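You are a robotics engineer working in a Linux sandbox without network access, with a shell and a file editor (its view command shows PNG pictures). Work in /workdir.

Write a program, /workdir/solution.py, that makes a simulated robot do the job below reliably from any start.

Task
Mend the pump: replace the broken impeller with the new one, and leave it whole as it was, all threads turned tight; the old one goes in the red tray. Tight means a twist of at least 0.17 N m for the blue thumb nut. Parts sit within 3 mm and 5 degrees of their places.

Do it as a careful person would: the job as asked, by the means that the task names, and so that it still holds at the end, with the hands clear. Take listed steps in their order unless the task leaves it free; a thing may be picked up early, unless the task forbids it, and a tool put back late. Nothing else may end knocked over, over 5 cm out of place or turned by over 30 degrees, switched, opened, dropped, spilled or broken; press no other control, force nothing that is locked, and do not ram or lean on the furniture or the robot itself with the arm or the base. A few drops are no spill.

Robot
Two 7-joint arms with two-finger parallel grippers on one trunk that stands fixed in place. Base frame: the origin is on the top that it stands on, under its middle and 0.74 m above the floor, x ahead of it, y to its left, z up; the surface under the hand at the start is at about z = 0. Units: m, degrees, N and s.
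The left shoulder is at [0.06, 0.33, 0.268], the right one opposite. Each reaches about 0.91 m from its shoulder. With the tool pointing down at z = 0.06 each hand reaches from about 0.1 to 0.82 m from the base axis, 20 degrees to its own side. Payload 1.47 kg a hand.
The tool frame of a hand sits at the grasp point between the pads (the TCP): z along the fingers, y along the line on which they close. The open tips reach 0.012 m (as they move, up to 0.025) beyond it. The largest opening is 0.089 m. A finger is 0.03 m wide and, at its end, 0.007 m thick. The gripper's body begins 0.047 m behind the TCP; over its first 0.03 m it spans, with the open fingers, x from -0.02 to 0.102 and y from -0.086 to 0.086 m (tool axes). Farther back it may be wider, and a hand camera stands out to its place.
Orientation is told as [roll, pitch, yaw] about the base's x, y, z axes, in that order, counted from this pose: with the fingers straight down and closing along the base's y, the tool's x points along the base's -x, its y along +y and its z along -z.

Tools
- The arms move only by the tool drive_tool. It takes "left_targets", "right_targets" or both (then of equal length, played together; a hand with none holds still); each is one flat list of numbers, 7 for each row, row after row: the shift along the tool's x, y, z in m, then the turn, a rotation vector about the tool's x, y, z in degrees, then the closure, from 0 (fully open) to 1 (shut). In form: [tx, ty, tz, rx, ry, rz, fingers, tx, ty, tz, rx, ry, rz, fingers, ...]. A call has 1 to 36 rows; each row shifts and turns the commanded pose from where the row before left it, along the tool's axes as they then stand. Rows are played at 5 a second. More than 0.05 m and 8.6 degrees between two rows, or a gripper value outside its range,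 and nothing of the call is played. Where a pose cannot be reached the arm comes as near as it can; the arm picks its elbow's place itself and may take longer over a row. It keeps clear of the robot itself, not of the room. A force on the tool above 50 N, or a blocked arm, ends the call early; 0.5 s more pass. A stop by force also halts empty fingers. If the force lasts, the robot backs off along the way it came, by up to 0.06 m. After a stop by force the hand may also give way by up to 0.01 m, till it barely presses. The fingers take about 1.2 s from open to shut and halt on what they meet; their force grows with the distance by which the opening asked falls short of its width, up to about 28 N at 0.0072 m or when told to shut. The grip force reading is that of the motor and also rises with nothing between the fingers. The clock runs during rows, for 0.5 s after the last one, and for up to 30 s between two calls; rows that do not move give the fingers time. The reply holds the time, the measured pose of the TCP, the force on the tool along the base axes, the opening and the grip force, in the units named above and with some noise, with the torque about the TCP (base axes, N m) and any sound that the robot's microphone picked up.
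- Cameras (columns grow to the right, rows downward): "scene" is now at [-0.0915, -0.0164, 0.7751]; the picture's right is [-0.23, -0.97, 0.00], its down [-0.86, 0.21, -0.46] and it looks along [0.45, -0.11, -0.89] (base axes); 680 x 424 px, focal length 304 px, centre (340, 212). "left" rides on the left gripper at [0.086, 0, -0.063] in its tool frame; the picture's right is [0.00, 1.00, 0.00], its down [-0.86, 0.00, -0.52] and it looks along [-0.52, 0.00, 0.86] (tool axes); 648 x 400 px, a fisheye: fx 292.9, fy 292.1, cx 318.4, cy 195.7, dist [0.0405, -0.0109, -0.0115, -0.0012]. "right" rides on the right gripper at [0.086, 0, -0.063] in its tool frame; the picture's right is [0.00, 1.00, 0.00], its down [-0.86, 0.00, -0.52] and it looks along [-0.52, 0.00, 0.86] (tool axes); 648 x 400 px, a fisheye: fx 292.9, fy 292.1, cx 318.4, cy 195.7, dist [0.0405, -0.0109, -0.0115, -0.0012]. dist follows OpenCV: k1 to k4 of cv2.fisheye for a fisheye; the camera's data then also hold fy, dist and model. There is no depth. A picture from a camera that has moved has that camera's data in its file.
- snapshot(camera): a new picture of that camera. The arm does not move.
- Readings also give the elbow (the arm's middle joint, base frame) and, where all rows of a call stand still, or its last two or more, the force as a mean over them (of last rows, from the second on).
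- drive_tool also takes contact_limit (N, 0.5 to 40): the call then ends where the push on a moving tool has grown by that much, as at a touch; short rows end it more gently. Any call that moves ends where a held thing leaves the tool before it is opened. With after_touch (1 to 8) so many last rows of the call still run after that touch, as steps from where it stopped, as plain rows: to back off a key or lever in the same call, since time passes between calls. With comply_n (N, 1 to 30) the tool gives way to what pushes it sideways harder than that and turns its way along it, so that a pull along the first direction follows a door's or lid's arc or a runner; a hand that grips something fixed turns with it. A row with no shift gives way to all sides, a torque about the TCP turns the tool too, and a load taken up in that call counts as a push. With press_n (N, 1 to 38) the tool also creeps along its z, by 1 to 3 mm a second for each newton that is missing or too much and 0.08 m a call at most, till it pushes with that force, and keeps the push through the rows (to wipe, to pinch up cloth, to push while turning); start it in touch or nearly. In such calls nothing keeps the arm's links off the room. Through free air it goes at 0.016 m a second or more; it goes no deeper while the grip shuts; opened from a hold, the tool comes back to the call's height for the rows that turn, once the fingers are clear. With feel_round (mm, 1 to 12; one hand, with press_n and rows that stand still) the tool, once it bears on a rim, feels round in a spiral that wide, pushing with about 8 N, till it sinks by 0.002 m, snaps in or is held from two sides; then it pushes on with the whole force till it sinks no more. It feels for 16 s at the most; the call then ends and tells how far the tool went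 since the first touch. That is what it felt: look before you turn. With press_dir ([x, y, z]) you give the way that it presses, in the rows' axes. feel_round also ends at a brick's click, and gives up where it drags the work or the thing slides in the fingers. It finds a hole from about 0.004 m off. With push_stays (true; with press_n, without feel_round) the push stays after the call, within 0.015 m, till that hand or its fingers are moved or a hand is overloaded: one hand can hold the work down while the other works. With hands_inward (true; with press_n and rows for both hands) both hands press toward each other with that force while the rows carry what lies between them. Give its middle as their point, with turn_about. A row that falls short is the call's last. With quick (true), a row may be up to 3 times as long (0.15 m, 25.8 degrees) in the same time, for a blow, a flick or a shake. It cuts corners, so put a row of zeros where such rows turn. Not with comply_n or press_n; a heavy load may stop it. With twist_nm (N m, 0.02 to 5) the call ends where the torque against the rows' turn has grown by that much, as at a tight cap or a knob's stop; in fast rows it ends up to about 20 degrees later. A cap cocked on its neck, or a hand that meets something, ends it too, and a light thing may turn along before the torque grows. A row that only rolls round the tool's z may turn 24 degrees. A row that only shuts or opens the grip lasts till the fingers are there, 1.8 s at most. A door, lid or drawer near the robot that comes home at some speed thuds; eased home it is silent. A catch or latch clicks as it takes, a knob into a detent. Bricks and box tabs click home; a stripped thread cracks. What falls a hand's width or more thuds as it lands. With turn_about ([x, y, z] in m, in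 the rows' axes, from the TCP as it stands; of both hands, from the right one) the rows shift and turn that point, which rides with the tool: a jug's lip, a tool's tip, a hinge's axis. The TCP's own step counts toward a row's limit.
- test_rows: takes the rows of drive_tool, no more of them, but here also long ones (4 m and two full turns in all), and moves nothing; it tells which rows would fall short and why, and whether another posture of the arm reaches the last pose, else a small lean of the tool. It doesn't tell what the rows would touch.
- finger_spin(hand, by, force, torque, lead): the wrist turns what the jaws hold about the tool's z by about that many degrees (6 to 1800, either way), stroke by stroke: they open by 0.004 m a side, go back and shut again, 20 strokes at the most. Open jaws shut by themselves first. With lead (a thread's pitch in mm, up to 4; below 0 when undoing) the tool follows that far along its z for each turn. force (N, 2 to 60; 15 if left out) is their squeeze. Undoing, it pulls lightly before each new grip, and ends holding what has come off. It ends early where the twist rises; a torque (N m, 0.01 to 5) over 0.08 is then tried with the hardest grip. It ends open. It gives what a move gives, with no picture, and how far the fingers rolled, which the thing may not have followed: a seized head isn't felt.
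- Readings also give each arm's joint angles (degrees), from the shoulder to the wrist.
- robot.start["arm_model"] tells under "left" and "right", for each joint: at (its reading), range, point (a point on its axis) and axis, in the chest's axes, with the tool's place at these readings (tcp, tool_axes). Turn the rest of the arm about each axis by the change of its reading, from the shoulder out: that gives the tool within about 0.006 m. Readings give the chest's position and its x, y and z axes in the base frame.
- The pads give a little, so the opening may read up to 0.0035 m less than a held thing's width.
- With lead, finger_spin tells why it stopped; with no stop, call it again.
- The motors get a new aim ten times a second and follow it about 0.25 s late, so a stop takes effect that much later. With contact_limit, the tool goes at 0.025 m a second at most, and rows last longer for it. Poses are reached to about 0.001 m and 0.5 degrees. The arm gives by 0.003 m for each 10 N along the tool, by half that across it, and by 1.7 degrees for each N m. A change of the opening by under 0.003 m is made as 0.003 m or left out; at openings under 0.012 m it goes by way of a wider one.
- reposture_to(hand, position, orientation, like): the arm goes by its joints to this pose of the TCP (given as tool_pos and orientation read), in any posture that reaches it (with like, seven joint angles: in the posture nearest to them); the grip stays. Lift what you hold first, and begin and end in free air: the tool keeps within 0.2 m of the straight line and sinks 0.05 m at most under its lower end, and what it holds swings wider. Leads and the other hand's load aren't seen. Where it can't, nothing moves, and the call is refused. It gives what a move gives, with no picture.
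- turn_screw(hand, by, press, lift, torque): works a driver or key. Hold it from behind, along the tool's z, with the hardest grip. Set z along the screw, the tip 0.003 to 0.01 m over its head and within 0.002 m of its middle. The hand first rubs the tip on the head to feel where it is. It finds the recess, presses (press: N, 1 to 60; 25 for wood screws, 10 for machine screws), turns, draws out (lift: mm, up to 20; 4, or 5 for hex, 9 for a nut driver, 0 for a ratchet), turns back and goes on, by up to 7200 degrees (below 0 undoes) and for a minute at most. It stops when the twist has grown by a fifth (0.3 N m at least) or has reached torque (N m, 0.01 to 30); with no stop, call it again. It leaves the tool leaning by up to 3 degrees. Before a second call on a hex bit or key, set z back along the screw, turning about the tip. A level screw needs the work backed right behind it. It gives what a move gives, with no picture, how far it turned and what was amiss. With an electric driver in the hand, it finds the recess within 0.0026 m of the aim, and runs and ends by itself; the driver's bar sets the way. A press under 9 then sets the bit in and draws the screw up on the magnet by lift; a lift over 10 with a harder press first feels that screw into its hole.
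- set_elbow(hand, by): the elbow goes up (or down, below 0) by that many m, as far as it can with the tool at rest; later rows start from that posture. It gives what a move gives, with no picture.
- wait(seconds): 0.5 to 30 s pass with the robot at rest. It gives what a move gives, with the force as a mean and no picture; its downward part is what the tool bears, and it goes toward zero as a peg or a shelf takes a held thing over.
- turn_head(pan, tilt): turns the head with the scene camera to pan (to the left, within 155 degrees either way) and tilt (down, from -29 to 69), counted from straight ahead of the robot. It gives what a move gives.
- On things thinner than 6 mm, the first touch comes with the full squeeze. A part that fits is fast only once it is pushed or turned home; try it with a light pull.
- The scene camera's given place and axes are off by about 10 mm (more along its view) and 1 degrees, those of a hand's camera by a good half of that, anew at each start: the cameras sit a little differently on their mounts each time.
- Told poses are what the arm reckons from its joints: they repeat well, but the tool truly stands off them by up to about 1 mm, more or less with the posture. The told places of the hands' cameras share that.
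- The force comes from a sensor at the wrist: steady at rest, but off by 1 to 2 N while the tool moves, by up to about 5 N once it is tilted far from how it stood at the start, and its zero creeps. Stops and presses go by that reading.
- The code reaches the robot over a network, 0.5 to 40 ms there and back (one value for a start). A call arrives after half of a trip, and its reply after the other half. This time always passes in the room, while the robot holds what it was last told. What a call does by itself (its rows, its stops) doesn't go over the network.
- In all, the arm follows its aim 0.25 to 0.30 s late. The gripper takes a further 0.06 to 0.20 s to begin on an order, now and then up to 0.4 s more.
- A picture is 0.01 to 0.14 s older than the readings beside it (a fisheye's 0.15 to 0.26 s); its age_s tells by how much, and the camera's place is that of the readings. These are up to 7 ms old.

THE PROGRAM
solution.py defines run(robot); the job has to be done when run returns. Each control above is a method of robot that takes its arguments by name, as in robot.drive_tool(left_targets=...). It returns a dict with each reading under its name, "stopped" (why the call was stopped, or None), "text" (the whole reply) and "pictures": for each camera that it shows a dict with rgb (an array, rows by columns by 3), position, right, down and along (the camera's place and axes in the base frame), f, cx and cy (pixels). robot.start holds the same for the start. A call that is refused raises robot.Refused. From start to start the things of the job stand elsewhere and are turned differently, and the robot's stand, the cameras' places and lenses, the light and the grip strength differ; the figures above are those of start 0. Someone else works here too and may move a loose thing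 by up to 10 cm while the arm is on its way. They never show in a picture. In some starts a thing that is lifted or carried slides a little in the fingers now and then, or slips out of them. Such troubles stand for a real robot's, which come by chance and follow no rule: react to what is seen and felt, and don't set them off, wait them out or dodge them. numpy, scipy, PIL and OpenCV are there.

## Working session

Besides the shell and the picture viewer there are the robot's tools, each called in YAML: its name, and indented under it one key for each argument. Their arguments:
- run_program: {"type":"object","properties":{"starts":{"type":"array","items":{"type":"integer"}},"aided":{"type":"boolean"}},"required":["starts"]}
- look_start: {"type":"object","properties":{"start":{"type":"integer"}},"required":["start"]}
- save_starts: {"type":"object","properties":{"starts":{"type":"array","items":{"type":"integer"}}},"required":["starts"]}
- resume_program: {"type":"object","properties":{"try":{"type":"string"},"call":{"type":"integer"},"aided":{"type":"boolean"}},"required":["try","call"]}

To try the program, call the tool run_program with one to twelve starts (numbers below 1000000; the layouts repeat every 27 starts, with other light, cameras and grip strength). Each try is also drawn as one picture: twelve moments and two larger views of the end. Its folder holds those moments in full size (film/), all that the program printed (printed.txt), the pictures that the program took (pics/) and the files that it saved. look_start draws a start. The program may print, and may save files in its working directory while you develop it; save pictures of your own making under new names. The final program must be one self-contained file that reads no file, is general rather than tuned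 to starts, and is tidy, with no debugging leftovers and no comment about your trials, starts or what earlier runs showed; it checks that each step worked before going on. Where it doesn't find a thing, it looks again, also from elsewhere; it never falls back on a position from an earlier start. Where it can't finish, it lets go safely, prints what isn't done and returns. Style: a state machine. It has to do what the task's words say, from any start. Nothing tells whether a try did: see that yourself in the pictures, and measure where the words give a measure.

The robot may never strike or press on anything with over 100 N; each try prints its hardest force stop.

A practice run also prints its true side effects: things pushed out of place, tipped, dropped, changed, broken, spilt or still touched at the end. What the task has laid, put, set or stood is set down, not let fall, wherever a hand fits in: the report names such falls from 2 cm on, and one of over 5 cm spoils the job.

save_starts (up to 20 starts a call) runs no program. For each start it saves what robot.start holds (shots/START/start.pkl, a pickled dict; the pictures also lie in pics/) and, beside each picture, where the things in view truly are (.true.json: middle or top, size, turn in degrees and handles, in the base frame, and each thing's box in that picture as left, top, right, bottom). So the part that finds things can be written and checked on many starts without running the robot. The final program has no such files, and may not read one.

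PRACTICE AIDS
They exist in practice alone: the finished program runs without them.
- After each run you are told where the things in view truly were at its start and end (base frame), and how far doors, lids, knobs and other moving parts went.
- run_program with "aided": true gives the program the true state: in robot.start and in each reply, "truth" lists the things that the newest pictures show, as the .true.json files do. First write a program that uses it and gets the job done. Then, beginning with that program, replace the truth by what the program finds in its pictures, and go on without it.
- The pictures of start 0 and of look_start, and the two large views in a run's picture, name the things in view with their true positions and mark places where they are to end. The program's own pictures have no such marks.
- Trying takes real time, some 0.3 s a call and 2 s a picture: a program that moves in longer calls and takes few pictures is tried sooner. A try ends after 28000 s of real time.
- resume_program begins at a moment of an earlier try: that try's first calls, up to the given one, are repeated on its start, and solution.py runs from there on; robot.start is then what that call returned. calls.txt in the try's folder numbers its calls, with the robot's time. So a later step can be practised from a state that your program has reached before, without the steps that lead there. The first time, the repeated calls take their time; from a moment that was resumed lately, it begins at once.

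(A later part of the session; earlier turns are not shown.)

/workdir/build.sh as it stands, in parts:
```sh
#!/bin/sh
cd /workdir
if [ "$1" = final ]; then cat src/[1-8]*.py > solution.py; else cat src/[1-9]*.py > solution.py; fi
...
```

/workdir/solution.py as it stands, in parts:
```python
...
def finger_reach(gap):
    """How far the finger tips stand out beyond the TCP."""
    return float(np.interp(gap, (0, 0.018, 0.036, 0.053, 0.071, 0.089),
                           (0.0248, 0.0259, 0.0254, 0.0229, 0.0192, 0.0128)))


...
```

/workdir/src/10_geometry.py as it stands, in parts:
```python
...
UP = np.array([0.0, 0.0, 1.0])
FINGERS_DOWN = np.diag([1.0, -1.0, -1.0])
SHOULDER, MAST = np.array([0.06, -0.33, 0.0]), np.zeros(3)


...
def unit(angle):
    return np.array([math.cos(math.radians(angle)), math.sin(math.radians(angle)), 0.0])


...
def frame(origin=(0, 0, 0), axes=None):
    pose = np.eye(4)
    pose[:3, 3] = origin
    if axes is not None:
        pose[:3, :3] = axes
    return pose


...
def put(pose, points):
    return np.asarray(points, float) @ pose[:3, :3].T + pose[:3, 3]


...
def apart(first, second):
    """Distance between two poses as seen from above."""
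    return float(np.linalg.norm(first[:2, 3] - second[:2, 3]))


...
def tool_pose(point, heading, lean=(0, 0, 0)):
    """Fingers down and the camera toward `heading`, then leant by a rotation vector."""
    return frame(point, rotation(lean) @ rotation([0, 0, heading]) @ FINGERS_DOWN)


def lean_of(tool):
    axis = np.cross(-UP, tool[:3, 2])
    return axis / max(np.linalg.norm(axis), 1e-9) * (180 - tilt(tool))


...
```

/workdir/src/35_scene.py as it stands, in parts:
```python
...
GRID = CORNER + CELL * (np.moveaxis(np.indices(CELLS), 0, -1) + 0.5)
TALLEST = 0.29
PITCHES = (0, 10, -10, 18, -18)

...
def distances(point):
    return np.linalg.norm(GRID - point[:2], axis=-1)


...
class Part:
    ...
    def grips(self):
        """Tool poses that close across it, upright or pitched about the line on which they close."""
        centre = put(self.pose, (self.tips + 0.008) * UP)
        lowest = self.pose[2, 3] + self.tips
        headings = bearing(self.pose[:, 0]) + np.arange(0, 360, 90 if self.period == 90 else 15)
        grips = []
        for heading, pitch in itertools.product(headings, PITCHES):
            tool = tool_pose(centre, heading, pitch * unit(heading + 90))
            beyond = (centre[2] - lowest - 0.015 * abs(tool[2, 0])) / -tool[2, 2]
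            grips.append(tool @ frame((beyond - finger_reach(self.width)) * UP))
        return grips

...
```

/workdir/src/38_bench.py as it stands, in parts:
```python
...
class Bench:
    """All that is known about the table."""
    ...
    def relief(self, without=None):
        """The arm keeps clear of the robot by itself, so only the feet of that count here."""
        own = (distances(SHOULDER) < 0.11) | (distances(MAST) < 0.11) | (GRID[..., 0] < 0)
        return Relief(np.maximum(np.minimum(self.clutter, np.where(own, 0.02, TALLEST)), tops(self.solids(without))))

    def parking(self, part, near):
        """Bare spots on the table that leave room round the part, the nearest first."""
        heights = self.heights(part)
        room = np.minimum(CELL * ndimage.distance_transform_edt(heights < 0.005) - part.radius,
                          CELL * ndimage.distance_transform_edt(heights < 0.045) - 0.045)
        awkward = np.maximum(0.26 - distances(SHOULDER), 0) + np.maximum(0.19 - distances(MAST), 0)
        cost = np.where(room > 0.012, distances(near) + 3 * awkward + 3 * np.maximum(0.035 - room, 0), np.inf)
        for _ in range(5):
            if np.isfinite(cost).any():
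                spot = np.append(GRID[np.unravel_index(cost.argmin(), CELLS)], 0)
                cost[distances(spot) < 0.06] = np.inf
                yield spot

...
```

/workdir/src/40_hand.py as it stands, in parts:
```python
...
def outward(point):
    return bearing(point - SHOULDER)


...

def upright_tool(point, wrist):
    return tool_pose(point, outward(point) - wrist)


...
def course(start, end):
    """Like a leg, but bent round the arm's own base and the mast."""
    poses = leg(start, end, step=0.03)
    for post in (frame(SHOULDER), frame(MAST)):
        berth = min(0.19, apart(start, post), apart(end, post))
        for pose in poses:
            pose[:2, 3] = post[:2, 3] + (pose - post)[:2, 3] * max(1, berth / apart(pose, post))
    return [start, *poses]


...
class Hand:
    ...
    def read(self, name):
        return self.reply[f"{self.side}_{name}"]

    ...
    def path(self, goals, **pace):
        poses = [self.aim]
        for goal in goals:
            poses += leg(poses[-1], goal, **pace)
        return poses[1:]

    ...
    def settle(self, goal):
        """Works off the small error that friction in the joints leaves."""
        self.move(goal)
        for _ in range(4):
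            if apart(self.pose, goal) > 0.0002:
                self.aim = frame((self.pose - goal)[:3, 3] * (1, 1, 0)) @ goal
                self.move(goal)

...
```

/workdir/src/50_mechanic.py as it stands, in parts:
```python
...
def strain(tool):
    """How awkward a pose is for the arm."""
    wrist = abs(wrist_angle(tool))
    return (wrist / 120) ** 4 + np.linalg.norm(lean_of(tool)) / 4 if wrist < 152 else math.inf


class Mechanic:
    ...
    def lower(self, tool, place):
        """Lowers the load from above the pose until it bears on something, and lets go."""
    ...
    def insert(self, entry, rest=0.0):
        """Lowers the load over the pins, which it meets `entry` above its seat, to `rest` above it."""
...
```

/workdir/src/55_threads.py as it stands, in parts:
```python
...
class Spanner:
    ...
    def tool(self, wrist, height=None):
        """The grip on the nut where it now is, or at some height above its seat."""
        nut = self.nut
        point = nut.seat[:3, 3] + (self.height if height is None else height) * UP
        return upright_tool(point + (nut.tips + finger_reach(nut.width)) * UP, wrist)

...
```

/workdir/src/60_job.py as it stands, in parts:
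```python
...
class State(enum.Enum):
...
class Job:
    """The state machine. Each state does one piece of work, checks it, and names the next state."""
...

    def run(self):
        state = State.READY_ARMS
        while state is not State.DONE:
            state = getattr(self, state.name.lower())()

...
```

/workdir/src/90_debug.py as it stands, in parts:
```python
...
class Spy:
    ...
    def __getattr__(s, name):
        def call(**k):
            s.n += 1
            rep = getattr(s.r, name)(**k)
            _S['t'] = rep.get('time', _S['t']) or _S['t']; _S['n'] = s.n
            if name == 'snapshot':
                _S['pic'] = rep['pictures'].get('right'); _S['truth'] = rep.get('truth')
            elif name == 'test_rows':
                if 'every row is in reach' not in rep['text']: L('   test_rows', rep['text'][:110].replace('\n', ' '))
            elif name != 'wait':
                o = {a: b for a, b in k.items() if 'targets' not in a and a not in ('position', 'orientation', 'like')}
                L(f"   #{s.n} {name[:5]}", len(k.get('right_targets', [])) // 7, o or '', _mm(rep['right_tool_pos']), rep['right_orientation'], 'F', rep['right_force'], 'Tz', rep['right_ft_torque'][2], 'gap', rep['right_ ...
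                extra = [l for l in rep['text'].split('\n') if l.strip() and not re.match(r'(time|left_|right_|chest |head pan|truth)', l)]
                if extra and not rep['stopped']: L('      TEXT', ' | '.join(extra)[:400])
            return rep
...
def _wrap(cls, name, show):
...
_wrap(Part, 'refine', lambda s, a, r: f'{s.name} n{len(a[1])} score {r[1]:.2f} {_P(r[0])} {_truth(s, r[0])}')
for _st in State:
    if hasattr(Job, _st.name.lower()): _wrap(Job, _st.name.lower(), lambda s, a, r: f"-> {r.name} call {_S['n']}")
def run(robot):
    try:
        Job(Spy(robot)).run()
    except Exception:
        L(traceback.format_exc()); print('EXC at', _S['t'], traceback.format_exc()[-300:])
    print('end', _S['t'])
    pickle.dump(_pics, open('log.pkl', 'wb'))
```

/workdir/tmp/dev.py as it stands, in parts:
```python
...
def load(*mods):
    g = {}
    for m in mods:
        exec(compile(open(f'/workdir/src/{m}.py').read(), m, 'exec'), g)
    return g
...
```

```bash
cd /workdir && python3 - <<'E'
def sub(p, a, b):
    s=open(p).read(); assert a in s, (p, a); open(p,'w').write(s.replace(a,b))
sub('src/10_geometry.py', "SHOULDER, MAST = np.array([0.06, -0.33, 0.0]), np.zeros(3)\n", "POSTS = SHOULDER, MAST, LEFT_SHOULDER = np.array([(0.06, -0.33, 0), (0, 0, 0), (0.06, 0.33, 0)])\n")
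sub('src/40_hand.py', "for post in (frame(SHOULDER), frame(MAST)):", "for post in map(frame, POSTS):")
sub('src/40_hand.py', '''bent round the arm's own base and the mast''', '''bent round the arms' bases and the mast''')
sub('src/40_hand.py', '''            if apart(self.pose, goal) > 0.0002:
                self.aim = frame((self.pose - goal)[:3, 3] * (1, 1, 0)) @ goal
''', '''            miss = (self.pose - goal)[:3, 3]
            if np.linalg.norm(miss * (1, 1, 0.4)) > 0.0003:
                self.aim = frame(0.6 * miss) @ goal
''')
sub('src/40_hand.py', '''def upright_tool(''', '''def folding(tool):
    """By how much the wrist comes nearer to the shoulder than the elbow easily bends."""
    ahead = np.cross(tool[:3, 2], unit(outward(tool[:3, 3]) + 90))
    wrist = tool[:3, 3] - 0.247 * tool[:3, 2] - 0.076 * ahead
    return max(0.15 - np.linalg.norm(wrist - SHOULDER - 0.268 * UP), 0)


def upright_tool(''')
sub('src/50_mechanic.py', "return (wrist / 120) ** 4 + np.linalg.norm(lean_of(tool)) / 4 if wrist < 152 else math.inf", "return (wrist / 120) ** 4 + np.linalg.norm(lean_of(tool)) / 4 + 120 * folding(tool) if wrist < 152 else math.inf")
sub('src/35_scene.py', "PITCHES = (0, 10, -10, 18, -18)", "PITCHES = (0, 8, -8, 16, -16, 24, -24)")
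sub('src/35_scene.py', '''            beyond = (centre[2] - lowest - 0.015 * abs(tool[2, 0])) / -tool[2, 2]
            grips.append(tool @ frame((beyond - finger_reach(self.width)) * UP))
''', '''            uphill = 0.007 * np.clip(4 * tool[2, 0], -1, 1)  # so that the part sits near the pads' lower corner
            corner = put(tool, (uphill - 0.015 * np.sign(tool[2, 0]), 0, finger_reach(self.width)))
            grips.append(tool @ frame((uphill, 0, (lowest - corner[2]) / tool[2, 2])))
''')
sub('src/38_bench.py', "own = (distances(SHOULDER) < 0.11) | (distances(MAST) < 0.11) | (GRID[..., 0] < 0)", "own = (np.min([distances(post) for post in POSTS], axis=0) < 0.12) | (GRID[..., 0] < 0)")
sub('src/38_bench.py', "awkward = np.maximum(0.26 - distances(SHOULDER), 0) + np.maximum(0.19 - distances(MAST), 0)", "awkward = sum(np.maximum(berth - distances(post), 0) for post, berth in zip(POSTS, (0.25, 0.21, 0.26)))")
sub('src/90_debug.py', '''for _st in State:
    if hasattr(Job, _st.name.lower()): _wrap(Job, _st.name.lower(), lambda s, a, r: f"-> {r.name} call {_S['n']}")
def run(robot):
    try:
        Job(Spy(robot)).run()
''', '''_states = []
def _plain(o): return {k: v for k, v in vars(o).items() if isinstance(v, (np.ndarray, float, int, str, bool, type(None)))}
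def _trans(s, a, r):
    m = s.mechanic
    _states.append(pickle.dumps(dict(t=_S['t'], state=r.name, cam=_plain(m.camera), bench=_plain(s.bench), parts=[_plain(p) for p in s.bench.parts], hand=_plain(s.hand), mech=_plain(m), load=m.load and s.bench.parts.index(m.load))))
    return f"-> {r.name} call {_S['n']}"
for _st in State:
    if hasattr(Job, _st.name.lower()): _wrap(Job, _st.name.lower(), _trans)
def _restore(robot):
    import glob
    best = None
    for f in open('/workdir/resume.txt').read().split():
        for b in pickle.load(open(f'/workdir/runs/{f}/states.pkl', 'rb')):
            d = pickle.loads(b); miss = abs(d['t'] - robot.start['time']) + 100 * np.linalg.norm(d['hand']['aim'][:3, 3] - robot.start['right_tool_pos'])
            if best is None or miss < best[0]: best = (miss, d)
    d = best[1]; print('resumed', d['state'], round(best[0], 2))
    robot.start['pictures'] = robot.snapshot(camera='right')['pictures']
    job = Job(Spy(robot)); m = job.mechanic
    for o, v in [(m.camera, d['cam']), (job.bench, d['bench']), (job.hand, d['hand']), (m, d['mech'])]: vars(o).update(v)
    for p, v in zip(job.bench.parts, d['parts']): vars(p).update({k: v[k] for k in ('pose', 'place', 'seat')})
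    m.load = None if d['load'] is None else job.bench.parts[d['load']]
    return job, State[d['state']]
def run(robot):
    try:
        if robot.start['time'] > 1:
            job, state = _restore(robot); job.run(state)
        else:
            Job(Spy(robot)).run()
''')
sub('src/90_debug.py', "    pickle.dump(_pics, open('log.pkl', 'wb'))", "    pickle.dump(_pics, open('log.pkl', 'wb')); pickle.dump(_states, open('states.pkl', 'wb'))")
sub('src/90_debug.py', "traceback.format_exc()[-300:]", "traceback.format_exc()[-110:]")
sub('src/60_job.py', '''    def run(self):
        state = State.READY_ARMS
''', '''    def run(self, state=State.READY_ARMS):
''')
E
./build.sh; python3 - <<'E'
import sys; sys.path.insert(0,'/workdir')
from solution import *
for r,lean in ((.192,0),(.226,0),(.183,10),(.14,20)): print(r,lean,folding(tool_pose(SHOULDER+r*unit(30)+0.03*UP,30,lean*unit(120))))
b=Bench(); b.new.pose=frame((0.2,0,0))
for g in b.new.grips()[:7]: print(g[:3,3]*1000, put(g,[(.015,0,.0245),(-.015,0,.0245)])[:,2]*1000)
E
```

```text
1379 solution.py
0.192 0 0.03365138591285237
0.226 0 0
0.183 10 0
0.14 20 0
[200.     0.    29.52] [5.02 5.02]
[198.65  -0.    31.37] [5.02 9.19]
[201.35   0.    31.37] [9.19 5.02]
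[198.37  -0.    32.7 ] [ 5.02 13.29]
[201.63   0.    32.7 ] [13.29  5.02]
[201.46  -0.    33.5 ] [ 5.02 17.22]
[198.54   0.    33.5 ] [17.22  5.02]
```

run_program:
  starts: [1,3,10,21]
  aided: true

```text
start 1: the program ran to its end; ended at 440 s after 264 calls; force stops 0; side effects: none; picture: runs/020_start1/film.png
truly, at the start (base frame, m): new impeller middle [0.206, -0.24, 0.012], turned 46.0 degrees; pump housing middle [0.26, 0.053, 0.103], turned -90.0 degrees; blue thumb nut middle [0.26, -0.003, 0.113], turned -90.0 degrees; blue thumb nut middle [0.303, 0.081, 0.113], turned -90.0 degrees; blue thumb nut middle [0.217, 0.08, 0.113], turned -90.0 degrees; broken impeller middle [0.26, 0.05, 0.086], turned -90.0 degrees; red tray inside top [0.247, -0.373, 0.004], turned -72.0 degrees; pump leaflet middle [0.465, -0.267, 0.133], turned -93.0 degrees; red tray middle [0.247, -0.373, 0.013], turned -72.0 degrees
truly, at the end (base frame, m): new impeller middle [0.26, 0.05, 0.086], turned 90.0 degrees; pump housing middle [0.387, 0.009, 0.029], turned -103.0 degrees; blue thumb nut middle [0.258, -0.097, 0.008], turned -30.0 degrees; blue thumb nut middle [0.373, 0.148, 0.008], turned -95.0 degrees; blue thumb nut middle [0.288, 0.198, 0.008], turned -91.0 degrees; broken impeller middle [0.248, -0.372, 0.016], turned 162.0 degrees; red tray inside top [0.247, -0.373, 0.004], turned -72.0 degrees; pump leaflet middle [0.465, -0.267, 0.133], turned -93.0 degrees
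EXC at 439.7 uble: stopped in row 8 (right hand): the held thing left the tool; the commanded pose is now the measured one

end 439.7

start 3: the program ran to its end; ended at 846 s after 507 calls; force stops 0; side effects: pump nut2 is still touched; picture: runs/020_start3/film.png
truly, at the start (base frame, m): new impeller middle [0.261, -0.184, 0.012], turned -11.0 degrees; pump housing middle [0.147, -0.062, 0.103], turned -45.0 degrees; blue thumb nut middle [0.186, -0.101, 0.113], turned -45.0 degrees; blue thumb nut middle [0.158, -0.011, 0.113], turned -45.0 degrees; blue thumb nut middle [0.096, -0.073, 0.113], turned -45.0 degrees; broken impeller middle [0.148, -0.064, 0.086], turned -45.0 degrees; red tray inside top [0.36, -0.446, 0.004], turned -58.0 degrees; pump leaflet middle [0.487, -0.081, 0.133], turned -56.0 degrees; red tray middle [0.36, -0.446, 0.013], turned -58.0 degrees
truly, at the end (base frame, m): new impeller middle [0.148, -0.063, 0.086], turned 45.0 degrees; pump housing middle [0.147, -0.061, 0.103], turned -45.0 degrees; blue thumb nut middle [0.186, -0.101, 0.113], turned 2.0 degrees; blue thumb nut middle [0.158, -0.011, 0.113], turned -37.0 degrees; blue thumb nut middle [0.096, -0.073, 0.113], turned -108.0 degrees; broken impeller middle [0.361, -0.447, 0.016], turned -104.0 degrees; red tray inside top [0.36, -0.446, 0.004], turned -58.0 degrees; pump leaflet middle [0.487, -0.081, 0.133], turned -56.0 degrees
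EXC at 846.2 68, in tighten
    raise Trouble("the nut does not get tight")
<run_path>.Trouble: the nut does not get tight

end 846.2

start 10: the program ran to its end; ended at 476 s after 284 calls; force stops 0; side effects: none; picture: runs/020_start10/film.png
truly, at the start (base frame, m): new impeller middle [0.143, -0.219, 0.012], turned 12.0 degrees; pump housing middle [0.21, -0.047, 0.103], turned -90.0 degrees; blue thumb nut middle [0.21, -0.103, 0.113], turned -90.0 degrees; blue thumb nut middle [0.253, -0.02, 0.113], turned -90.0 degrees; blue thumb nut middle [0.167, -0.02, 0.113], turned -90.0 degrees; broken impeller middle [0.21, -0.05, 0.086], turned -90.0 degrees; red tray inside top [0.023, -0.156, 0.004], turned -87.0 degrees; pump leaflet middle [0.506, -0.205, 0.133], turned -101.0 degrees
truly, at the end (base frame, m): new impeller middle [0.209, -0.05, 0.086], turned 0.0 degrees; pump housing middle [0.359, -0.047, 0.029], turned -155.0 degrees; blue thumb nut middle [0.268, -0.187, 0.008], turned -67.0 degrees; blue thumb nut middle [0.323, 0.048, 0.008], turned -86.0 degrees; blue thumb nut middle [0.188, 0.098, 0.008], turned -46.0 degrees; broken impeller middle [0.025, -0.156, 0.016], turned -63.0 degrees; red tray inside top [0.023, -0.156, 0.004], turned -87.0 degrees; pump leaflet middle [0.506, -0.205, 0.133], turned -101.0 degrees
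EXC at 475.5 h
    raise Trouble(f"the {part.name} is not to be found")
<run_path>.Trouble: the housing is not to be found

end 475.5

start 21: the program ran to its end; ended at 388 s after 210 calls; force stops 0; side effects: none; picture: runs/020_start21/film.png
truly, at the start (base frame, m): new impeller middle [0.116, -0.073, 0.012], turned -103.0 degrees; pump housing middle [0.21, -0.047, 0.103], turned -90.0 degrees; blue thumb nut middle [0.21, -0.103, 0.113], turned -90.0 degrees; blue thumb nut middle [0.253, -0.02, 0.113], turned -90.0 degrees; blue thumb nut middle [0.167, -0.02, 0.113], turned -90.0 degrees; red tray inside top [0.177, -0.367, 0.004], turned 82.0 degrees; pump leaflet middle [0.484, -0.17, 0.133], turned -100.0 degrees; red tray middle [0.177, -0.367, 0.013], turned 82.0 degrees
truly, at the end (base frame, m): new impeller middle [0.116, -0.073, 0.012], turned -103.0 degrees; pump housing middle [0.288, 0.16, 0.029], turned -90.0 degrees; blue thumb nut middle [0.267, -0.187, 0.008], turned -66.0 degrees; blue thumb nut middle [0.322, 0.048, 0.008], turned -67.0 degrees; blue thumb nut middle [0.188, 0.098, 0.008], turned -47.0 degrees; broken impeller middle [0.173, -0.368, 0.016], turned -180.0 degrees; red tray inside top [0.177, -0.367, 0.004], turned 82.0 degrees; red tray middle [0.177, -0.367, 0.013], turned 82.0 degrees; pump leaflet middle [0.484, -0.17, 0.133], turned -100.0 degrees
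EXC at 387.9  room to take hold of the {part.name}")
<run_path>.Trouble: there is no room to take hold of the new impeller

end 387.9
```

```bash
cd /workdir && grep -h TEXT runs/020_start*/log.txt | cut -c14-200 | sed 's/[0-9.]\+/N/g' | sort | uniq -c | sort -rn | head; sed 's/stopped in row \([0-9]*\) (right hand): the /STOP\1 /; s/{.contact_limit.: /{c/' runs/020_start3/log.txt | cut -c1-165 | awk '/fit_new -> /{f=1} f' | grep -v "refine.*score 0.[0-5]" | head -125
```

```text
    927 TEXT right joints allow a turn about the tool's z of: [N, -N]
      4 TEXT left joints allow a turn about the tool's z of: [N, -N]
 431.0 fit_new -> FIT_HOUSING call 246
 432.0    #247 drive 1  [148.4, -64.0, 139.6] [0.0, 0.1, -45.0] F [0.1, 0.5, -0.4] Tz 0.0 gap 0.0499 J7 -42.5  
 432.0       TEXT right joints allow a turn about the tool's z of: [290.0, -160.0]
 432.0 choose [283.4, 157.8, 60.5] w-55 lean[0.0, -0.0]
 432.0 choose [283.5, 157.8, 110.5] w5 lean[0.0, -0.0]
 435.9    #250 drive 14  [283.5, 157.9, 110.7] [0.1, 0.2, -120.0] F [0.1, 0.9, 0.1] Tz 0.0 gap 0.0499 J7 -10.0  
 435.9       TEXT right joints allow a turn about the tool's z of: [200.0, -180.0]
 436.9 look 16 [283.6, 157.7, 111.0] w5 lean[0.1, -0.2]
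 436.9 refine housing n1 score 0.81 [283.4, 157.8, -0.1] yaw-45.6 tilt0.1 err[0.3, -0.1, 0.1] ttilt 0 tyaw -45.0
 440.1    #253 drive 12  [283.7, 157.9, 111.5] [0.2, 0.1, -60.7] F [0.1, 0.5, -0.3] Tz 0.0 gap 0.0499 J7 -64.5  
 440.1       TEXT right joints allow a turn about the tool's z of: [260.0, -120.0]
 441.1 look 17 [283.6, 157.8, 111.4] w-54 lean[0.1, -0.2]
 441.1 refine housing n2 score 0.81 [283.4, 157.7, 0.0] yaw-45.5 tilt0.1 err[0.3, -0.2, 0.2] ttilt 0 tyaw -45.0
 442.0    #256 drive 1  [283.6, 157.8, 111.4] [0.2, 0.0, -60.8] F [0.4, 0.6, -0.3] Tz 0.0 gap 0.0499 J7 -64.5  
 442.0       TEXT right joints allow a turn about the tool's z of: [260.0, -120.0]
 444.6    #257 drive 10 {c5.0} [284.0, 157.8, 60.8] [0.2, 0.0, -60.8] F [0.1, 0.6, -0.2] Tz 0.0 gap 0.0499 J7 -67.5  
 444.6       TEXT right joints allow a turn about the tool's z of: [260.0, -160.0]
 445.3    #258 drive 1  [284.0, 158.0, 61.1] [0.2, 0.1, -60.8] F [0.2, 0.6, -0.1] Tz 0.0 gap 0.0499 J7 -67.5  
 445.3       TEXT right joints allow a turn about the tool's z of: [260.0, -160.0]
 446.1    #259 drive 1  [283.7, 157.0, 61.0] [0.2, 0.0, -60.8] F [0.0, 0.6, -0.5] Tz 0.0 gap 0.0499 J7 -67.5  
 446.1       TEXT right joints allow a turn about the tool's z of: [260.0, -160.0]
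 446.8    #260 drive 1  [283.2, 158.3, 60.1] [0.2, 0.0, -60.8] F [0.0, 0.6, -0.3] Tz 0.0 gap 0.0499 J7 -67.5  
 446.8       TEXT right joints allow a turn about the tool's z of: [260.0, -160.0]
 447.6    #261 drive 1  [283.0, 157.3, 61.1] [0.2, 0.0, -60.8] F [-0.1, 0.7, -0.4] Tz 0.0 gap 0.0499 J7 -67.4  
 447.6       TEXT right joints allow a turn about the tool's z of: [260.0, -160.0]
 448.3    #262 drive 1  [284.1, 158.0, 60.0] [0.2, 0.1, -60.8] F [-0.1, 0.5, -0.4] Tz 0.01 gap 0.0499 J7 -67.6  
 448.3       TEXT right joints allow a turn about the tool's z of: [260.0, -160.0]
 449.3 look 18 [284.1, 157.9, 60.1] w-54 lean[0.1, -0.2]
 449.3 refine housing n1 score 0.79 [283.5, 157.8, 0.3] yaw-45.5 tilt0.1 err[0.3, -0.1, 0.5] ttilt 0 tyaw -45.0
 451.3    #265 drive 1  [284.1, 157.9, 60.0] [0.2, 0.1, -60.8] F [-0.1, 0.5, -0.5] Tz 0.01 gap 0.0325 J7 -67.6  
 451.3       TEXT right joints allow a turn about the tool's z of: [260.0, -160.0]
 451.3 take housing [0.1, -0.1, 60.0]
 451.3 choose [148.6, -63.8, 134.0] w-48 lean[0.1, -0.1]
 455.1    #267 drive 16  [148.2, -63.9, 191.6] [0.2, 0.0, -60.3] F [0.3, 0.7, -0.9] Tz 0.0 gap 0.0325 J7 -33.1  
 455.1       TEXT right joints allow a turn about the tool's z of: [290.0, -190.0]
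 456.1 look 19 [148.3, -63.8, 191.5] w-48 lean[0.1, -0.2]
 456.1 refine housing n1 score 0.71 [148.3, -63.5, 131.8] yaw-44.4 tilt0.1 err[0.1, 0.6, -0.0] ttilt 0 tyaw -44.0
 456.1 check_hold [0.2, -0.0, 59.7] [ 0.1 -0.1] err[0.1, 0.6, -0.0] ttilt 0 tyaw -44.0
 457.4    #270 drive 1  [148.1, -64.1, 179.3] [0.2, 0.0, -60.8] F [0.1, 0.5, -0.8] Tz 0.0 gap 0.0325 J7 -32.7  
 457.4       TEXT right joints allow a turn about the tool's z of: [290.0, -190.0]
 458.2    #271 drive 1  [149.0, -64.7, 180.2] [0.2, 0.0, -60.8] F [0.1, 0.5, -0.7] Tz 0.01 gap 0.0325 J7 -32.9  
 458.2       TEXT right joints allow a turn about the tool's z of: [290.0, -190.0]
 458.9    #272 drive 1  [148.5, -63.3, 180.1] [0.2, -0.1, -60.7] F [0.0, 0.4, -1.0] Tz 0.0 gap 0.0325 J7 -32.8  
 458.9       TEXT right joints allow a turn about the tool's z of: [290.0, -190.0]
 459.7    #273 drive 1  [148.6, -63.4, 180.1] [0.2, 0.0, -60.8] F [-0.1, 0.3, -1.0] Tz 0.0 gap 0.0325 J7 -32.8  
 459.7       TEXT right joints allow a turn about the tool's z of: [290.0, -190.0]
 460.4    #274 drive 1  [149.1, -64.5, 179.7] [0.2, 0.0, -60.8] F [-0.3, 0.6, -0.8] Tz 0.0 gap 0.0325 J7 -32.9  
 460.4       TEXT right joints allow a turn about the tool's z of: [290.0, -190.0]
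 466.0    #275 drive 25 {c5.0} [148.5, -63.8, 134.0] [0.2, 0.0, -60.8] F [-0.2, -0.3, 2.7] Tz 0.02 gap 0.0325 J7 -33.2  
 466.0       TEXT right joints allow a turn about the tool's z of: [270.0, -180.0]
 466.0 insert ok
 467.1    #276 drive 1  [148.5, -64.2, 132.8] [0.2, 0.0, -60.8] F [0.2, 0.5, -0.5] Tz 0.01 gap 0.0496 J7 -33.2  
 467.1       TEXT right joints allow a turn about the tool's z of: [270.0, -180.0]
 467.9    #277 drive 1  [148.1, -64.8, 167.8] [0.3, 0.1, -60.8] F [0.3, 0.9, -0.3] Tz 0.0 gap 0.0496 J7 -32.7  
 467.9       TEXT right joints allow a turn about the tool's z of: [280.0, -190.0]
 467.9 release seat
 467.9 fit_housing -> FIT_NUTS call 277
 468.8    #278 drive 1  [148.1, -64.7, 167.7] [0.3, 0.1, -60.8] F [0.2, 0.7, -0.7] Tz 0.0 gap 0.0403 J7 -32.7  
 468.8       TEXT right joints allow a turn about the tool's z of: [280.0, -190.0]
 468.8 choose [288.1, -117.3, 27.2] w-77 lean[0.0, -0.0]
 468.8 choose [288.1, -117.3, 77.2] w-17 lean[0.0, -0.0]
 472.2    #281 drive 13  [288.8, -117.7, 78.6] [0.1, 0.3, -120.1] F [0.5, 1.0, -0.1] Tz 0.0 gap 0.0403 J7 -4.7  
 472.2       TEXT right joints allow a turn about the tool's z of: [190.0, -200.0]
 473.3 look 20 [288.5, -117.5, 78.4] w-17 lean[0.2, -0.2]
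 473.3 refine nut n1 score 0.90 [288.3, -117.9, 0.1] yaw-135.1 tilt0.1 err[0.3, 0.1, -0.4] ttilt 0 tyaw 9.0
 476.5    #284 drive 13  [288.2, -117.7, 78.4] [0.2, 0.0, -60.1] F [0.3, 0.4, -0.3] Tz 0.0 gap 0.0403 J7 -58.6  
 476.5       TEXT right joints allow a turn about the tool's z of: [250.0, -140.0]
 477.5 look 21 [288.1, -117.8, 78.3] w-77 lean[0.1, -0.2]
 477.5 refine nut n2 score 0.85 [288.4, -117.6, 0.3] yaw-135.0 tilt0.1 err[0.4, 0.4, -0.2] ttilt 0 tyaw 9.0
 478.4    #287 drive 1  [288.2, -117.8, 78.4] [0.2, 0.0, -60.1] F [0.2, 0.5, -0.2] Tz 0.0 gap 0.0403 J7 -58.6  
 478.4       TEXT right joints allow a turn about the tool's z of: [250.0, -140.0]
 481.0    #288 drive 10 {c5.0} [288.6, -117.8, 28.5] [0.1, 0.0, -60.2] F [0.3, 0.4, 0.0] Tz 0.01 gap 0.0403 J7 -68.2  
 481.0       TEXT right joints allow a turn about the tool's z of: [250.0, -140.0]
 481.7    #289 drive 1  [288.7, -117.5, 28.8] [0.2, 0.0, -60.1] F [0.3, 0.7, -0.3] Tz 0.01 gap 0.0403 J7 -68.2  
 481.7       TEXT right joints allow a turn about the tool's z of: [250.0, -140.0]
 482.5    #290 drive 1  [288.9, -117.5, 27.8] [0.2, 0.0, -60.1] F [0.3, 0.3, -0.2] Tz 0.01 gap 0.0403 J7 -68.6  
 482.5       TEXT right joints allow a turn about the tool's z of: [250.0, -140.0]
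 483.2    #291 drive 1  [288.8, -117.6, 27.8] [0.2, 0.0, -60.1] F [0.2, 0.5, -0.3] Tz 0.01 gap 0.0403 J7 -68.6  
 483.2       TEXT right joints allow a turn about the tool's z of: [250.0, -140.0]
 484.0    #292 drive 1  [288.8, -117.6, 27.8] [0.2, 0.0, -60.1] F [0.2, 0.7, -0.3] Tz 0.01 gap 0.0403 J7 -68.6  
 484.0       TEXT right joints allow a turn about the tool's z of: [250.0, -140.0]
 484.7    #293 drive 1  [287.4, -118.2, 27.5] [0.2, 0.0, -60.1] F [0.2, 1.1, -0.2] Tz 0.0 gap 0.0403 J7 -68.2  
 484.7       TEXT right joints allow a turn about the tool's z of: [250.0, -140.0]
 485.7 look 22 [287.8, -117.7, 27.5] w-77 lean[0.1, -0.2]
 485.7 refine nut n1 score 0.79 [288.6, -117.6, 0.8] yaw-134.9 tilt0.1 err[0.6, 0.4, 0.3] ttilt 0 tyaw 9.0
 487.7    #296 drive 1  [287.7, -117.7, 27.5] [0.2, 0.0, -60.1] F [0.3, 0.7, 0.1] Tz 0.01 gap 0.0244 J7 -68.3  
 487.7       TEXT right joints allow a turn about the tool's z of: [250.0, -140.0]
 487.7 take nut [-0.3, -0.0, 27.2]
 487.7 choose [185.8, -101.0, 132.6] w-59 lean[0.1, -0.1]
 490.5    #298 drive 11  [184.6, -101.8, 159.4] [0.2, 0.0, -60.2] F [0.4, 0.4, -0.5] Tz 0.0 gap 0.0244 J7 -41.0  
 490.5       TEXT right joints allow a turn about the tool's z of: [290.0, -180.0]
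 491.5 look 23 [184.6, -101.7, 159.6] w-59 lean[0.1, -0.2]
 491.5 refine nut n1 score 0.85 [184.9, -102.2, 132.7] yaw-135.0 tilt0.1 err[-0.1, -0.2, 0.2] ttilt 0 tyaw 10.0
 491.5 check_hold [-0.5, -0.1, 26.9] [ 0.1 -0.1] err[-0.1, -0.2, 0.2] ttilt 0 tyaw 10.0
 492.4    #301 drive 1  [184.8, -101.1, 147.5] [0.2, 0.0, -60.1] F [0.0, 0.4, 0.1] Tz 0.01 gap 0.0244 J7 -41.1  
 492.4       TEXT right joints allow a turn about the tool's z of: [290.0, -170.0]
 493.3    #302 drive 1  [185.8, -101.8, 147.1] [0.2, 0.0, -60.1] F [0.1, 0.6, -0.6] Tz 0.0 gap 0.0244 J7 -41.3  
 493.3       TEXT right joints allow a turn about the tool's z of: [290.0, -170.0]
 494.1    #303 drive 1  [185.1, -100.2, 147.4] [0.2, 0.0, -60.1] F [-0.1, 0.4, -0.3] Tz 0.0 gap 0.0244 J7 -41.1  
 494.1       TEXT right joints allow a turn about the tool's z of: [290.0, -170.0]
 494.8    #304 drive 1  [186.3, -100.5, 147.2] [0.2, 0.0, -60.1] F [0.2, 0.6, -0.6] Tz 0.0 gap 0.0244 J7 -41.3  
 494.8       TEXT right joints allow a turn about the tool's z of: [290.0, -170.0]
 495.6    #305 drive 1  [186.3, -100.5, 147.2] [0.2, 0.0, -60.1] F [0.3, 0.6, -0.6] Tz 0.0 gap 0.0244 J7 -41.3  
 495.6       TEXT right joints allow a turn about the tool's z of: [290.0, -170.0]
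 497.5    #306 drive 6 {c5.0} [185.9, -100.8, 138.6] [0.4, 0.0, -60.2] F [-0.6, 0.1, 0.3] Tz -0.02 gap 0.0244 J7 -41.2 STOP6 force on the tool changed by as much as 
 497.5 insert ok
 500.2    #308 drive 9 {'twist_nm': 0.1} [186.0, -101.6, 138.0] [-0.2, 0.3, 96.9] F [3.3, -3.4, 1.8] Tz 0.02 gap 0.0244 J7 135.0  
 500.2       TEXT right joints allow a turn about the tool's z of: [80.0, -360.0]
 504.4    #309 drive 14  [185.6, -101.5, 137.3] [0.0, -0.4, 25.4] F [-0.1, 0.5, -0.6] Tz 0.0 gap 0.0336 J7 -114.9  
 504.4       TEXT right joints allow a turn about the tool's z of: [360.0, -80.0]
 506.1    #310 drive 1  [185.5, -101.4, 138.5] [-0.1, -0.4, 25.4] F [-0.3, 0.4, -0.5] Tz 0.01 gap 0.0249 J7 -114.9  
 506.1       TEXT right joints allow a turn about the tool's z of: [360.0, -80.0]
 509.1    #311 drive 12 {'twist_nm': 0.1} [186.0, -101.4, 137.7] [0.1, 0.1, 96.7] F [0.2, 0.1, 3.7] Tz 0.03 gap 0.0249 J7 134.1  
 509.1       TEXT right joints allow a turn about the tool's z of: [80.0, -360.0]
 513.0    #312 drive 14  [185.0, -101.7, 137.4] [0.2, -0.1, 25.3] F [0.1, 0.4, -0.4] Tz 0.0 gap 0.0336 J7 -116.0  
 513.0       TEXT right joints allow a turn about the tool's z of: [360.0, -80.0]
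 514.9    #313 drive 1  [185.1, -101.7, 137.4] [0.2, -0.1, 25.2] F [0.3, 0.7, -0.4] Tz 0.01 gap 0.0249 J7 -115.9  
 514.9       TEXT right joints allow a turn about the tool's z of: [360.0, -80.0]
 518.2    #314 drive 12 {'twist_nm': 0.1} [186.1, -101.8, 136.4] [-0.1, 0.2, 96.7] F [3.8, -1.0, 3.7] Tz -0.02 gap 0.0249 J7 134.0  
 518.2       TEXT right joints allow a turn about the tool's z of: [80.0, -360.0]
 522.2    #315 drive 14  [186.1, -101.5, 135.9] [0.2, 0.1, 25.5] F [0.1, 1.1, -0.5] Tz 0.01 gap 0.0339 J7 -116.9  
 522.2       TEXT right joints allow a turn about the tool's z of: [360.0, -80.0]
 523.9    #316 drive 1  [186.1, -101.2, 136.1] [0.1, -0.2, 25.1] F [-0.3, 1.1, 0.1] Tz 0.01 gap 0.0241 J7 -116.4  
 523.9       TEXT right joints allow a turn about the tool's z of: [360.0, -80.0]
 527.2    #317 drive 12 {'twist_nm': 0.1} [186.1, -101.2, 135.2] [0.1, 0.0, 96.9] F [-0.2, -1.5, 4.1] Tz 0.03 gap 0.0241 J7 133.5  
```

```bash
cd /workdir && sed -i "s/(time|left_|right_|chest |head pan|truth)/(time|left_|right_|chest |head pan|truth|right joints|left joints)/" src/90_debug.py && cat > tmp/lg.sh <<'E'
#!/bin/sh
# lg.sh run t0 t1 [grep pattern]
grep -v "TEXT right joints\|^  *File\|~~~\|\^^^" /workdir/runs/$1/log.txt | awk -v a=$2 -v b=$3 '$1+0>=a && $1+0<=b' | grep -E "${4:-.}" | sed -E "s/stopped in row ([0-9]*) \(right hand\): the (force on the tool changed by as much|twist|torque)?(.{0,30}).*/STOP\1 \3/; s/\{'contact_limit': /{c/; s/'twist_nm': /t/; s/ drive / d/; s/, /,/g; s/ +/ /g" | cut -c1-170
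E
chmod +x tmp/lg.sh; tmp/lg.sh 020_start3 527 900 "insert|\{c5.0|STOP|t0.22|->|check_hold|!!"; tmp/lg.sh 020_start3 820 900
```

```text
 565.4 fit_nuts -> FIT_NUTS call 331
 589.9 check_hold [-0.3,-0.0,27.1] [0. 0.1] err[0.8,-0.6,0.2] ttilt 0 tyaw -17.0
 596.2 check_hold [-0.2,0.1,26.8] [-0. -0.5] err[-0.4,-0.5,0.8] ttilt 0 tyaw -17.0
 601.7 check_hold [-0.1,0.0,26.8] [-0. -0.5] err[0.7,0.2,0.9] ttilt 0 tyaw -17.0
 607.5 insert ok
 672.5 fit_nuts -> FIT_NUTS call 400
 694.9 check_hold [0.4,-0.0,26.6] [0. 0.8] err[-0.3,-0.0,0.4] ttilt 0 tyaw -96.0
 700.7 insert ok
 776.2 fit_nuts -> FIT_NUTS call 455
 776.2 fit_nuts -> TIGHTEN call 455
 846.2 !! tighten: the nut does not get tight
 820.0 #487 d1 [157.5,-11.7,133.4] [-0.1,0.2,37.6] F [-0.4,-1.1,1.2] Tz -0.06 gap 0.0244 J7 -142.1 
 820.9 #488 d36 {t0.22} [157.7,-11.6,133.4] [-0.1,0.2,36.6] F [0.2,1.1,-0.5] Tz -0.25 gap 0.0244 J7 -141.2 STOP2 grew by the amount asked; the
 822.1 #489 d1 [157.6,-11.6,133.3] [-0.1,0.2,37.1] F [-0.1,0.8,-0.5] Tz 0.0 gap 0.0397 J7 -141.7 
 822.8 #490 d1 [157.6,-12.3,168.5] [0.0,0.0,37.2] F [0.2,0.8,-0.1] Tz 0.0 gap 0.0397 J7 -141.5 
 823.6 #492 d1 [157.6,-12.2,168.2] [-0.1,0.1,37.1] F [-0.1,0.7,-0.2] Tz 0.0 gap 0.0397 J7 -141.5 
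 825.6 #493 d7 [96.5,-73.8,163.1] [0.0,-0.1,46.6] F [0.1,0.5,-0.3] Tz 0.01 gap 0.0397 J7 -143.0 
 827.3 #494 d6 {c5.0} [96.4,-74.0,133.3] [0.0,-0.1,46.6] F [-0.3,1.1,-0.5] Tz 0.02 gap 0.0397 J7 -143.0 
 828.1 #495 d1 [96.3,-74.2,133.1] [0.0,-0.1,46.6] F [-0.4,0.8,-0.2] Tz 0.02 gap 0.0397 J7 -143.0 
 828.8 #496 d1 [96.8,-73.1,132.9] [0.0,-0.1,46.6] F [-0.5,0.8,-0.2] Tz 0.01 gap 0.0397 J7 -143.0 
 829.5 #497 d1 [96.8,-73.1,133.0] [0.0,-0.1,46.6] F [-0.3,0.8,-0.2] Tz 0.01 gap 0.0397 J7 -143.0 
 830.3 #498 d1 [96.8,-73.1,133.0] [0.0,-0.1,46.6] F [-0.3,1.1,0.1] Tz 0.01 gap 0.0397 J7 -143.0 
 831.0 #499 d1 [95.8,-73.0,132.9] [0.0,-0.1,46.6] F [-0.2,0.9,-0.2] Tz 0.01 gap 0.0397 J7 -142.8 
 832.9 #500 d1 [96.2,-73.4,132.9] [0.0,0.0,46.6] F [-0.7,-2.1,1.2] Tz 0.04 gap 0.0244 J7 -143.0 
 836.1 #501 d36 {t0.22} [96.1,-73.1,132.8] [-0.3,0.1,28.7] F [0.3,-2.1,1.0] Tz -0.17 gap 0.0244 J7 -127.2 STOP8 grew by the amount asked; the
 837.5 #502 d3 [96.2,-72.9,133.0] [-0.2,0.1,45.9] F [-0.2,1.1,-0.1] Tz 0.01 gap 0.0336 J7 -142.3 
 839.5 #503 d1 [96.3,-73.0,133.0] [-0.2,0.1,46.0] F [0.0,-0.1,0.2] Tz 0.13 gap 0.0249 J7 -142.3 
 840.4 #504 d36 {t0.22} [96.3,-73.0,133.0] [-0.2,0.1,45.0] F [-0.4,-0.4,1.1] Tz -0.12 gap 0.0249 J7 -141.4 STOP2 grew by the amount asked; the
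 842.0 #505 d3 [96.3,-73.0,132.8] [-0.2,0.1,46.3] F [0.0,1.0,-0.1] Tz 0.0 gap 0.0339 J7 -142.6 
 843.1 #506 d1 [96.3,-73.0,132.8] [-0.2,0.1,46.3] F [-0.1,0.4,0.3] Tz -0.14 gap 0.0249 J7 -142.6 
 846.2 #507 d36 {t0.22} [96.1,-73.1,132.8] [-0.1,0.2,27.1] F [-0.2,0.3,0.8] Tz -0.12 gap 0.0241 J7 -125.9 STOP9 grew by the amount asked; the
 846.2 !! tighten: the nut does not get tight
 846.2 Traceback (most recent call last):
```

```bash
cd /workdir && tmp/lg.sh 020_start3 527 900 "t0\.[12]" | cut -d' ' -f2,3,5-; tmp/lg.sh 020_start3 589 608 | grep -v refine; grep -m2 "grew by" runs/020_start3/log.txt | cut -c130-400
```

```text
570.4 refine n1 score 0.89 [198.1,77.4,0.3] yaw-30.3 tilt0.2 err[-0.9,0.3,-0.2] ttilt 0 tyaw -7.0
575.8 refine n2 score 0.89 [198.4,77.4,0.7] yaw-30.6 tilt0.2 err[-0.6,0.4,0.2] ttilt 0 tyaw -7.0
583.9 refine n1 score 0.82 [198.2,77.7,1.3] yaw-30.3 tilt0.2 err[-0.8,0.6,0.8] ttilt 0 tyaw -7.0
601.7 refine n1 score 0.87 [157.7,-10.8,125.4] yaw-40.1 tilt0.1 err[0.7,0.2,0.9] ttilt 0 tyaw -17.0
677.3 refine n1 score 0.85 [232.5,42.8,-0.2] yaw15.0 tilt0.1 err[-0.5,-0.2,-0.7] ttilt 0 tyaw -76.0
682.0 refine n2 score 0.83 [232.9,42.5,0.3] yaw14.8 tilt0.1 err[-0.1,-0.5,-0.2] ttilt 0 tyaw -76.0
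688.7 refine n1 score 0.85 [233.3,42.9,1.1] yaw14.8 tilt0.1 err[0.3,-0.2,0.6] ttilt 0 tyaw -76.0
 589.9 look 27 [158.6,-11.2,159.8] w-37 lean[-0.5,-0.2]
 589.9 check_hold [-0.3,-0.0,27.1] [0. 0.1] err[0.8,-0.6,0.2] ttilt 0 tyaw -17.0
 590.8 #355 d1 [158.4,-11.5,148.1] [0.3,-0.1,-70.1] F [-0.2,0.9,-0.3] Tz 0.01 gap 0.0249 J7 -42.7 
 591.5 #356 d1 [158.3,-11.6,148.1] [0.3,-0.1,-70.1] F [-0.1,0.8,-0.4] Tz 0.01 gap 0.0249 J7 -42.7 
 592.3 #357 d1 [157.4,-11.3,147.2] [0.3,-0.1,-70.1] F [0.2,0.9,-0.5] Tz 0.01 gap 0.0249 J7 -42.6 
 593.0 #358 d1 [157.5,-11.3,147.3] [0.3,-0.1,-70.1] F [0.2,0.7,-0.6] Tz 0.01 gap 0.0249 J7 -42.6 
 594.4 #359 d6 {c5.0} [157.7,-11.1,144.5] [0.3,-0.1,-70.1] F [0.0,0.5,-0.4] Tz 0.01 gap 0.0249 J7 -42.5 STOP4 as was asked; the commanded p
 595.1 #360 d1 [157.4,-11.3,153.3] [0.4,0.0,-70.1] F [-0.3,0.3,-0.7] Tz 0.01 gap 0.0249 J7 -42.7 
 596.2 look 28 [157.4,-11.4,153.1] w-37 lean[0.0,-0.3]
 596.2 check_hold [-0.2,0.1,26.8] [-0. -0.5] err[-0.4,-0.5,0.8] ttilt 0 tyaw -17.0
 597.0 #363 d1 [157.7,-10.7,148.3] [0.0,0.5,-70.1] F [0.1,0.7,-0.2] Tz 0.01 gap 0.0249 J7 -43.3 
 597.8 #364 d1 [157.5,-10.9,146.5] [0.1,0.5,-70.1] F [-0.3,0.5,-0.1] Tz 0.01 gap 0.0249 J7 -43.3 
 598.5 #365 d1 [157.7,-10.7,147.7] [0.1,0.5,-70.1] F [0.2,0.5,-0.4] Tz 0.01 gap 0.0249 J7 -43.3 
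 599.9 #366 d6 {c5.0} [157.9,-10.8,145.5] [0.1,0.5,-70.1] F [-0.2,0.6,0.1] Tz 0.01 gap 0.0249 J7 -43.3 STOP4 as was asked; the commanded p
 600.6 #367 d1 [157.7,-10.9,152.3] [0.1,0.5,-70.1] F [-0.2,0.4,-0.4] Tz 0.01 gap 0.0249 J7 -43.4 
 601.7 look 29 [157.7,-10.9,152.2] w-37 lean[0.5,0.1]
 601.7 check_hold [-0.1,0.0,26.8] [-0. -0.5] err[0.7,0.2,0.9] ttilt 0 tyaw -17.0
 602.6 #370 d1 [158.5,-11.8,147.1] [0.1,0.5,-70.1] F [-0.2,0.5,-0.5] Tz 0.01 gap 0.0249 J7 -43.5 
 603.4 #371 d1 [158.2,-12.0,147.1] [0.1,0.5,-70.1] F [-0.1,1.1,-0.6] Tz 0.0 gap 0.0249 J7 -43.5 
 604.1 #372 d1 [157.8,-13.1,148.3] [0.1,0.5,-70.1] F [-0.2,0.8,-0.3] Tz 0.01 gap 0.0249 J7 -43.5 
 604.9 #373 d1 [158.3,-12.0,147.0] [0.1,0.5,-70.1] F [-0.3,0.8,-0.6] Tz 0.01 gap 0.0249 J7 -43.5 
 605.6 #374 d1 [158.3,-12.1,147.0] [0.1,0.5,-70.1] F [-0.2,1.0,-0.7] Tz 0.01 gap 0.0249 J7 -43.5 
 607.5 #375 d6 {c5.0} [158.2,-12.2,138.5] [0.1,0.5,-70.1] F [0.6,1.1,0.1] Tz 0.0 gap 0.0249 J7 -43.3 STOP6 as was asked; the commanded p
 607.5 insert ok
6 stopped in row 10 (right hand): the torque grew by the amount asked; the commanded pose is now the measured one 
 stopped in row 12 (right hand): the torque grew by the amount asked; the commanded pose is now the measured one 
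```

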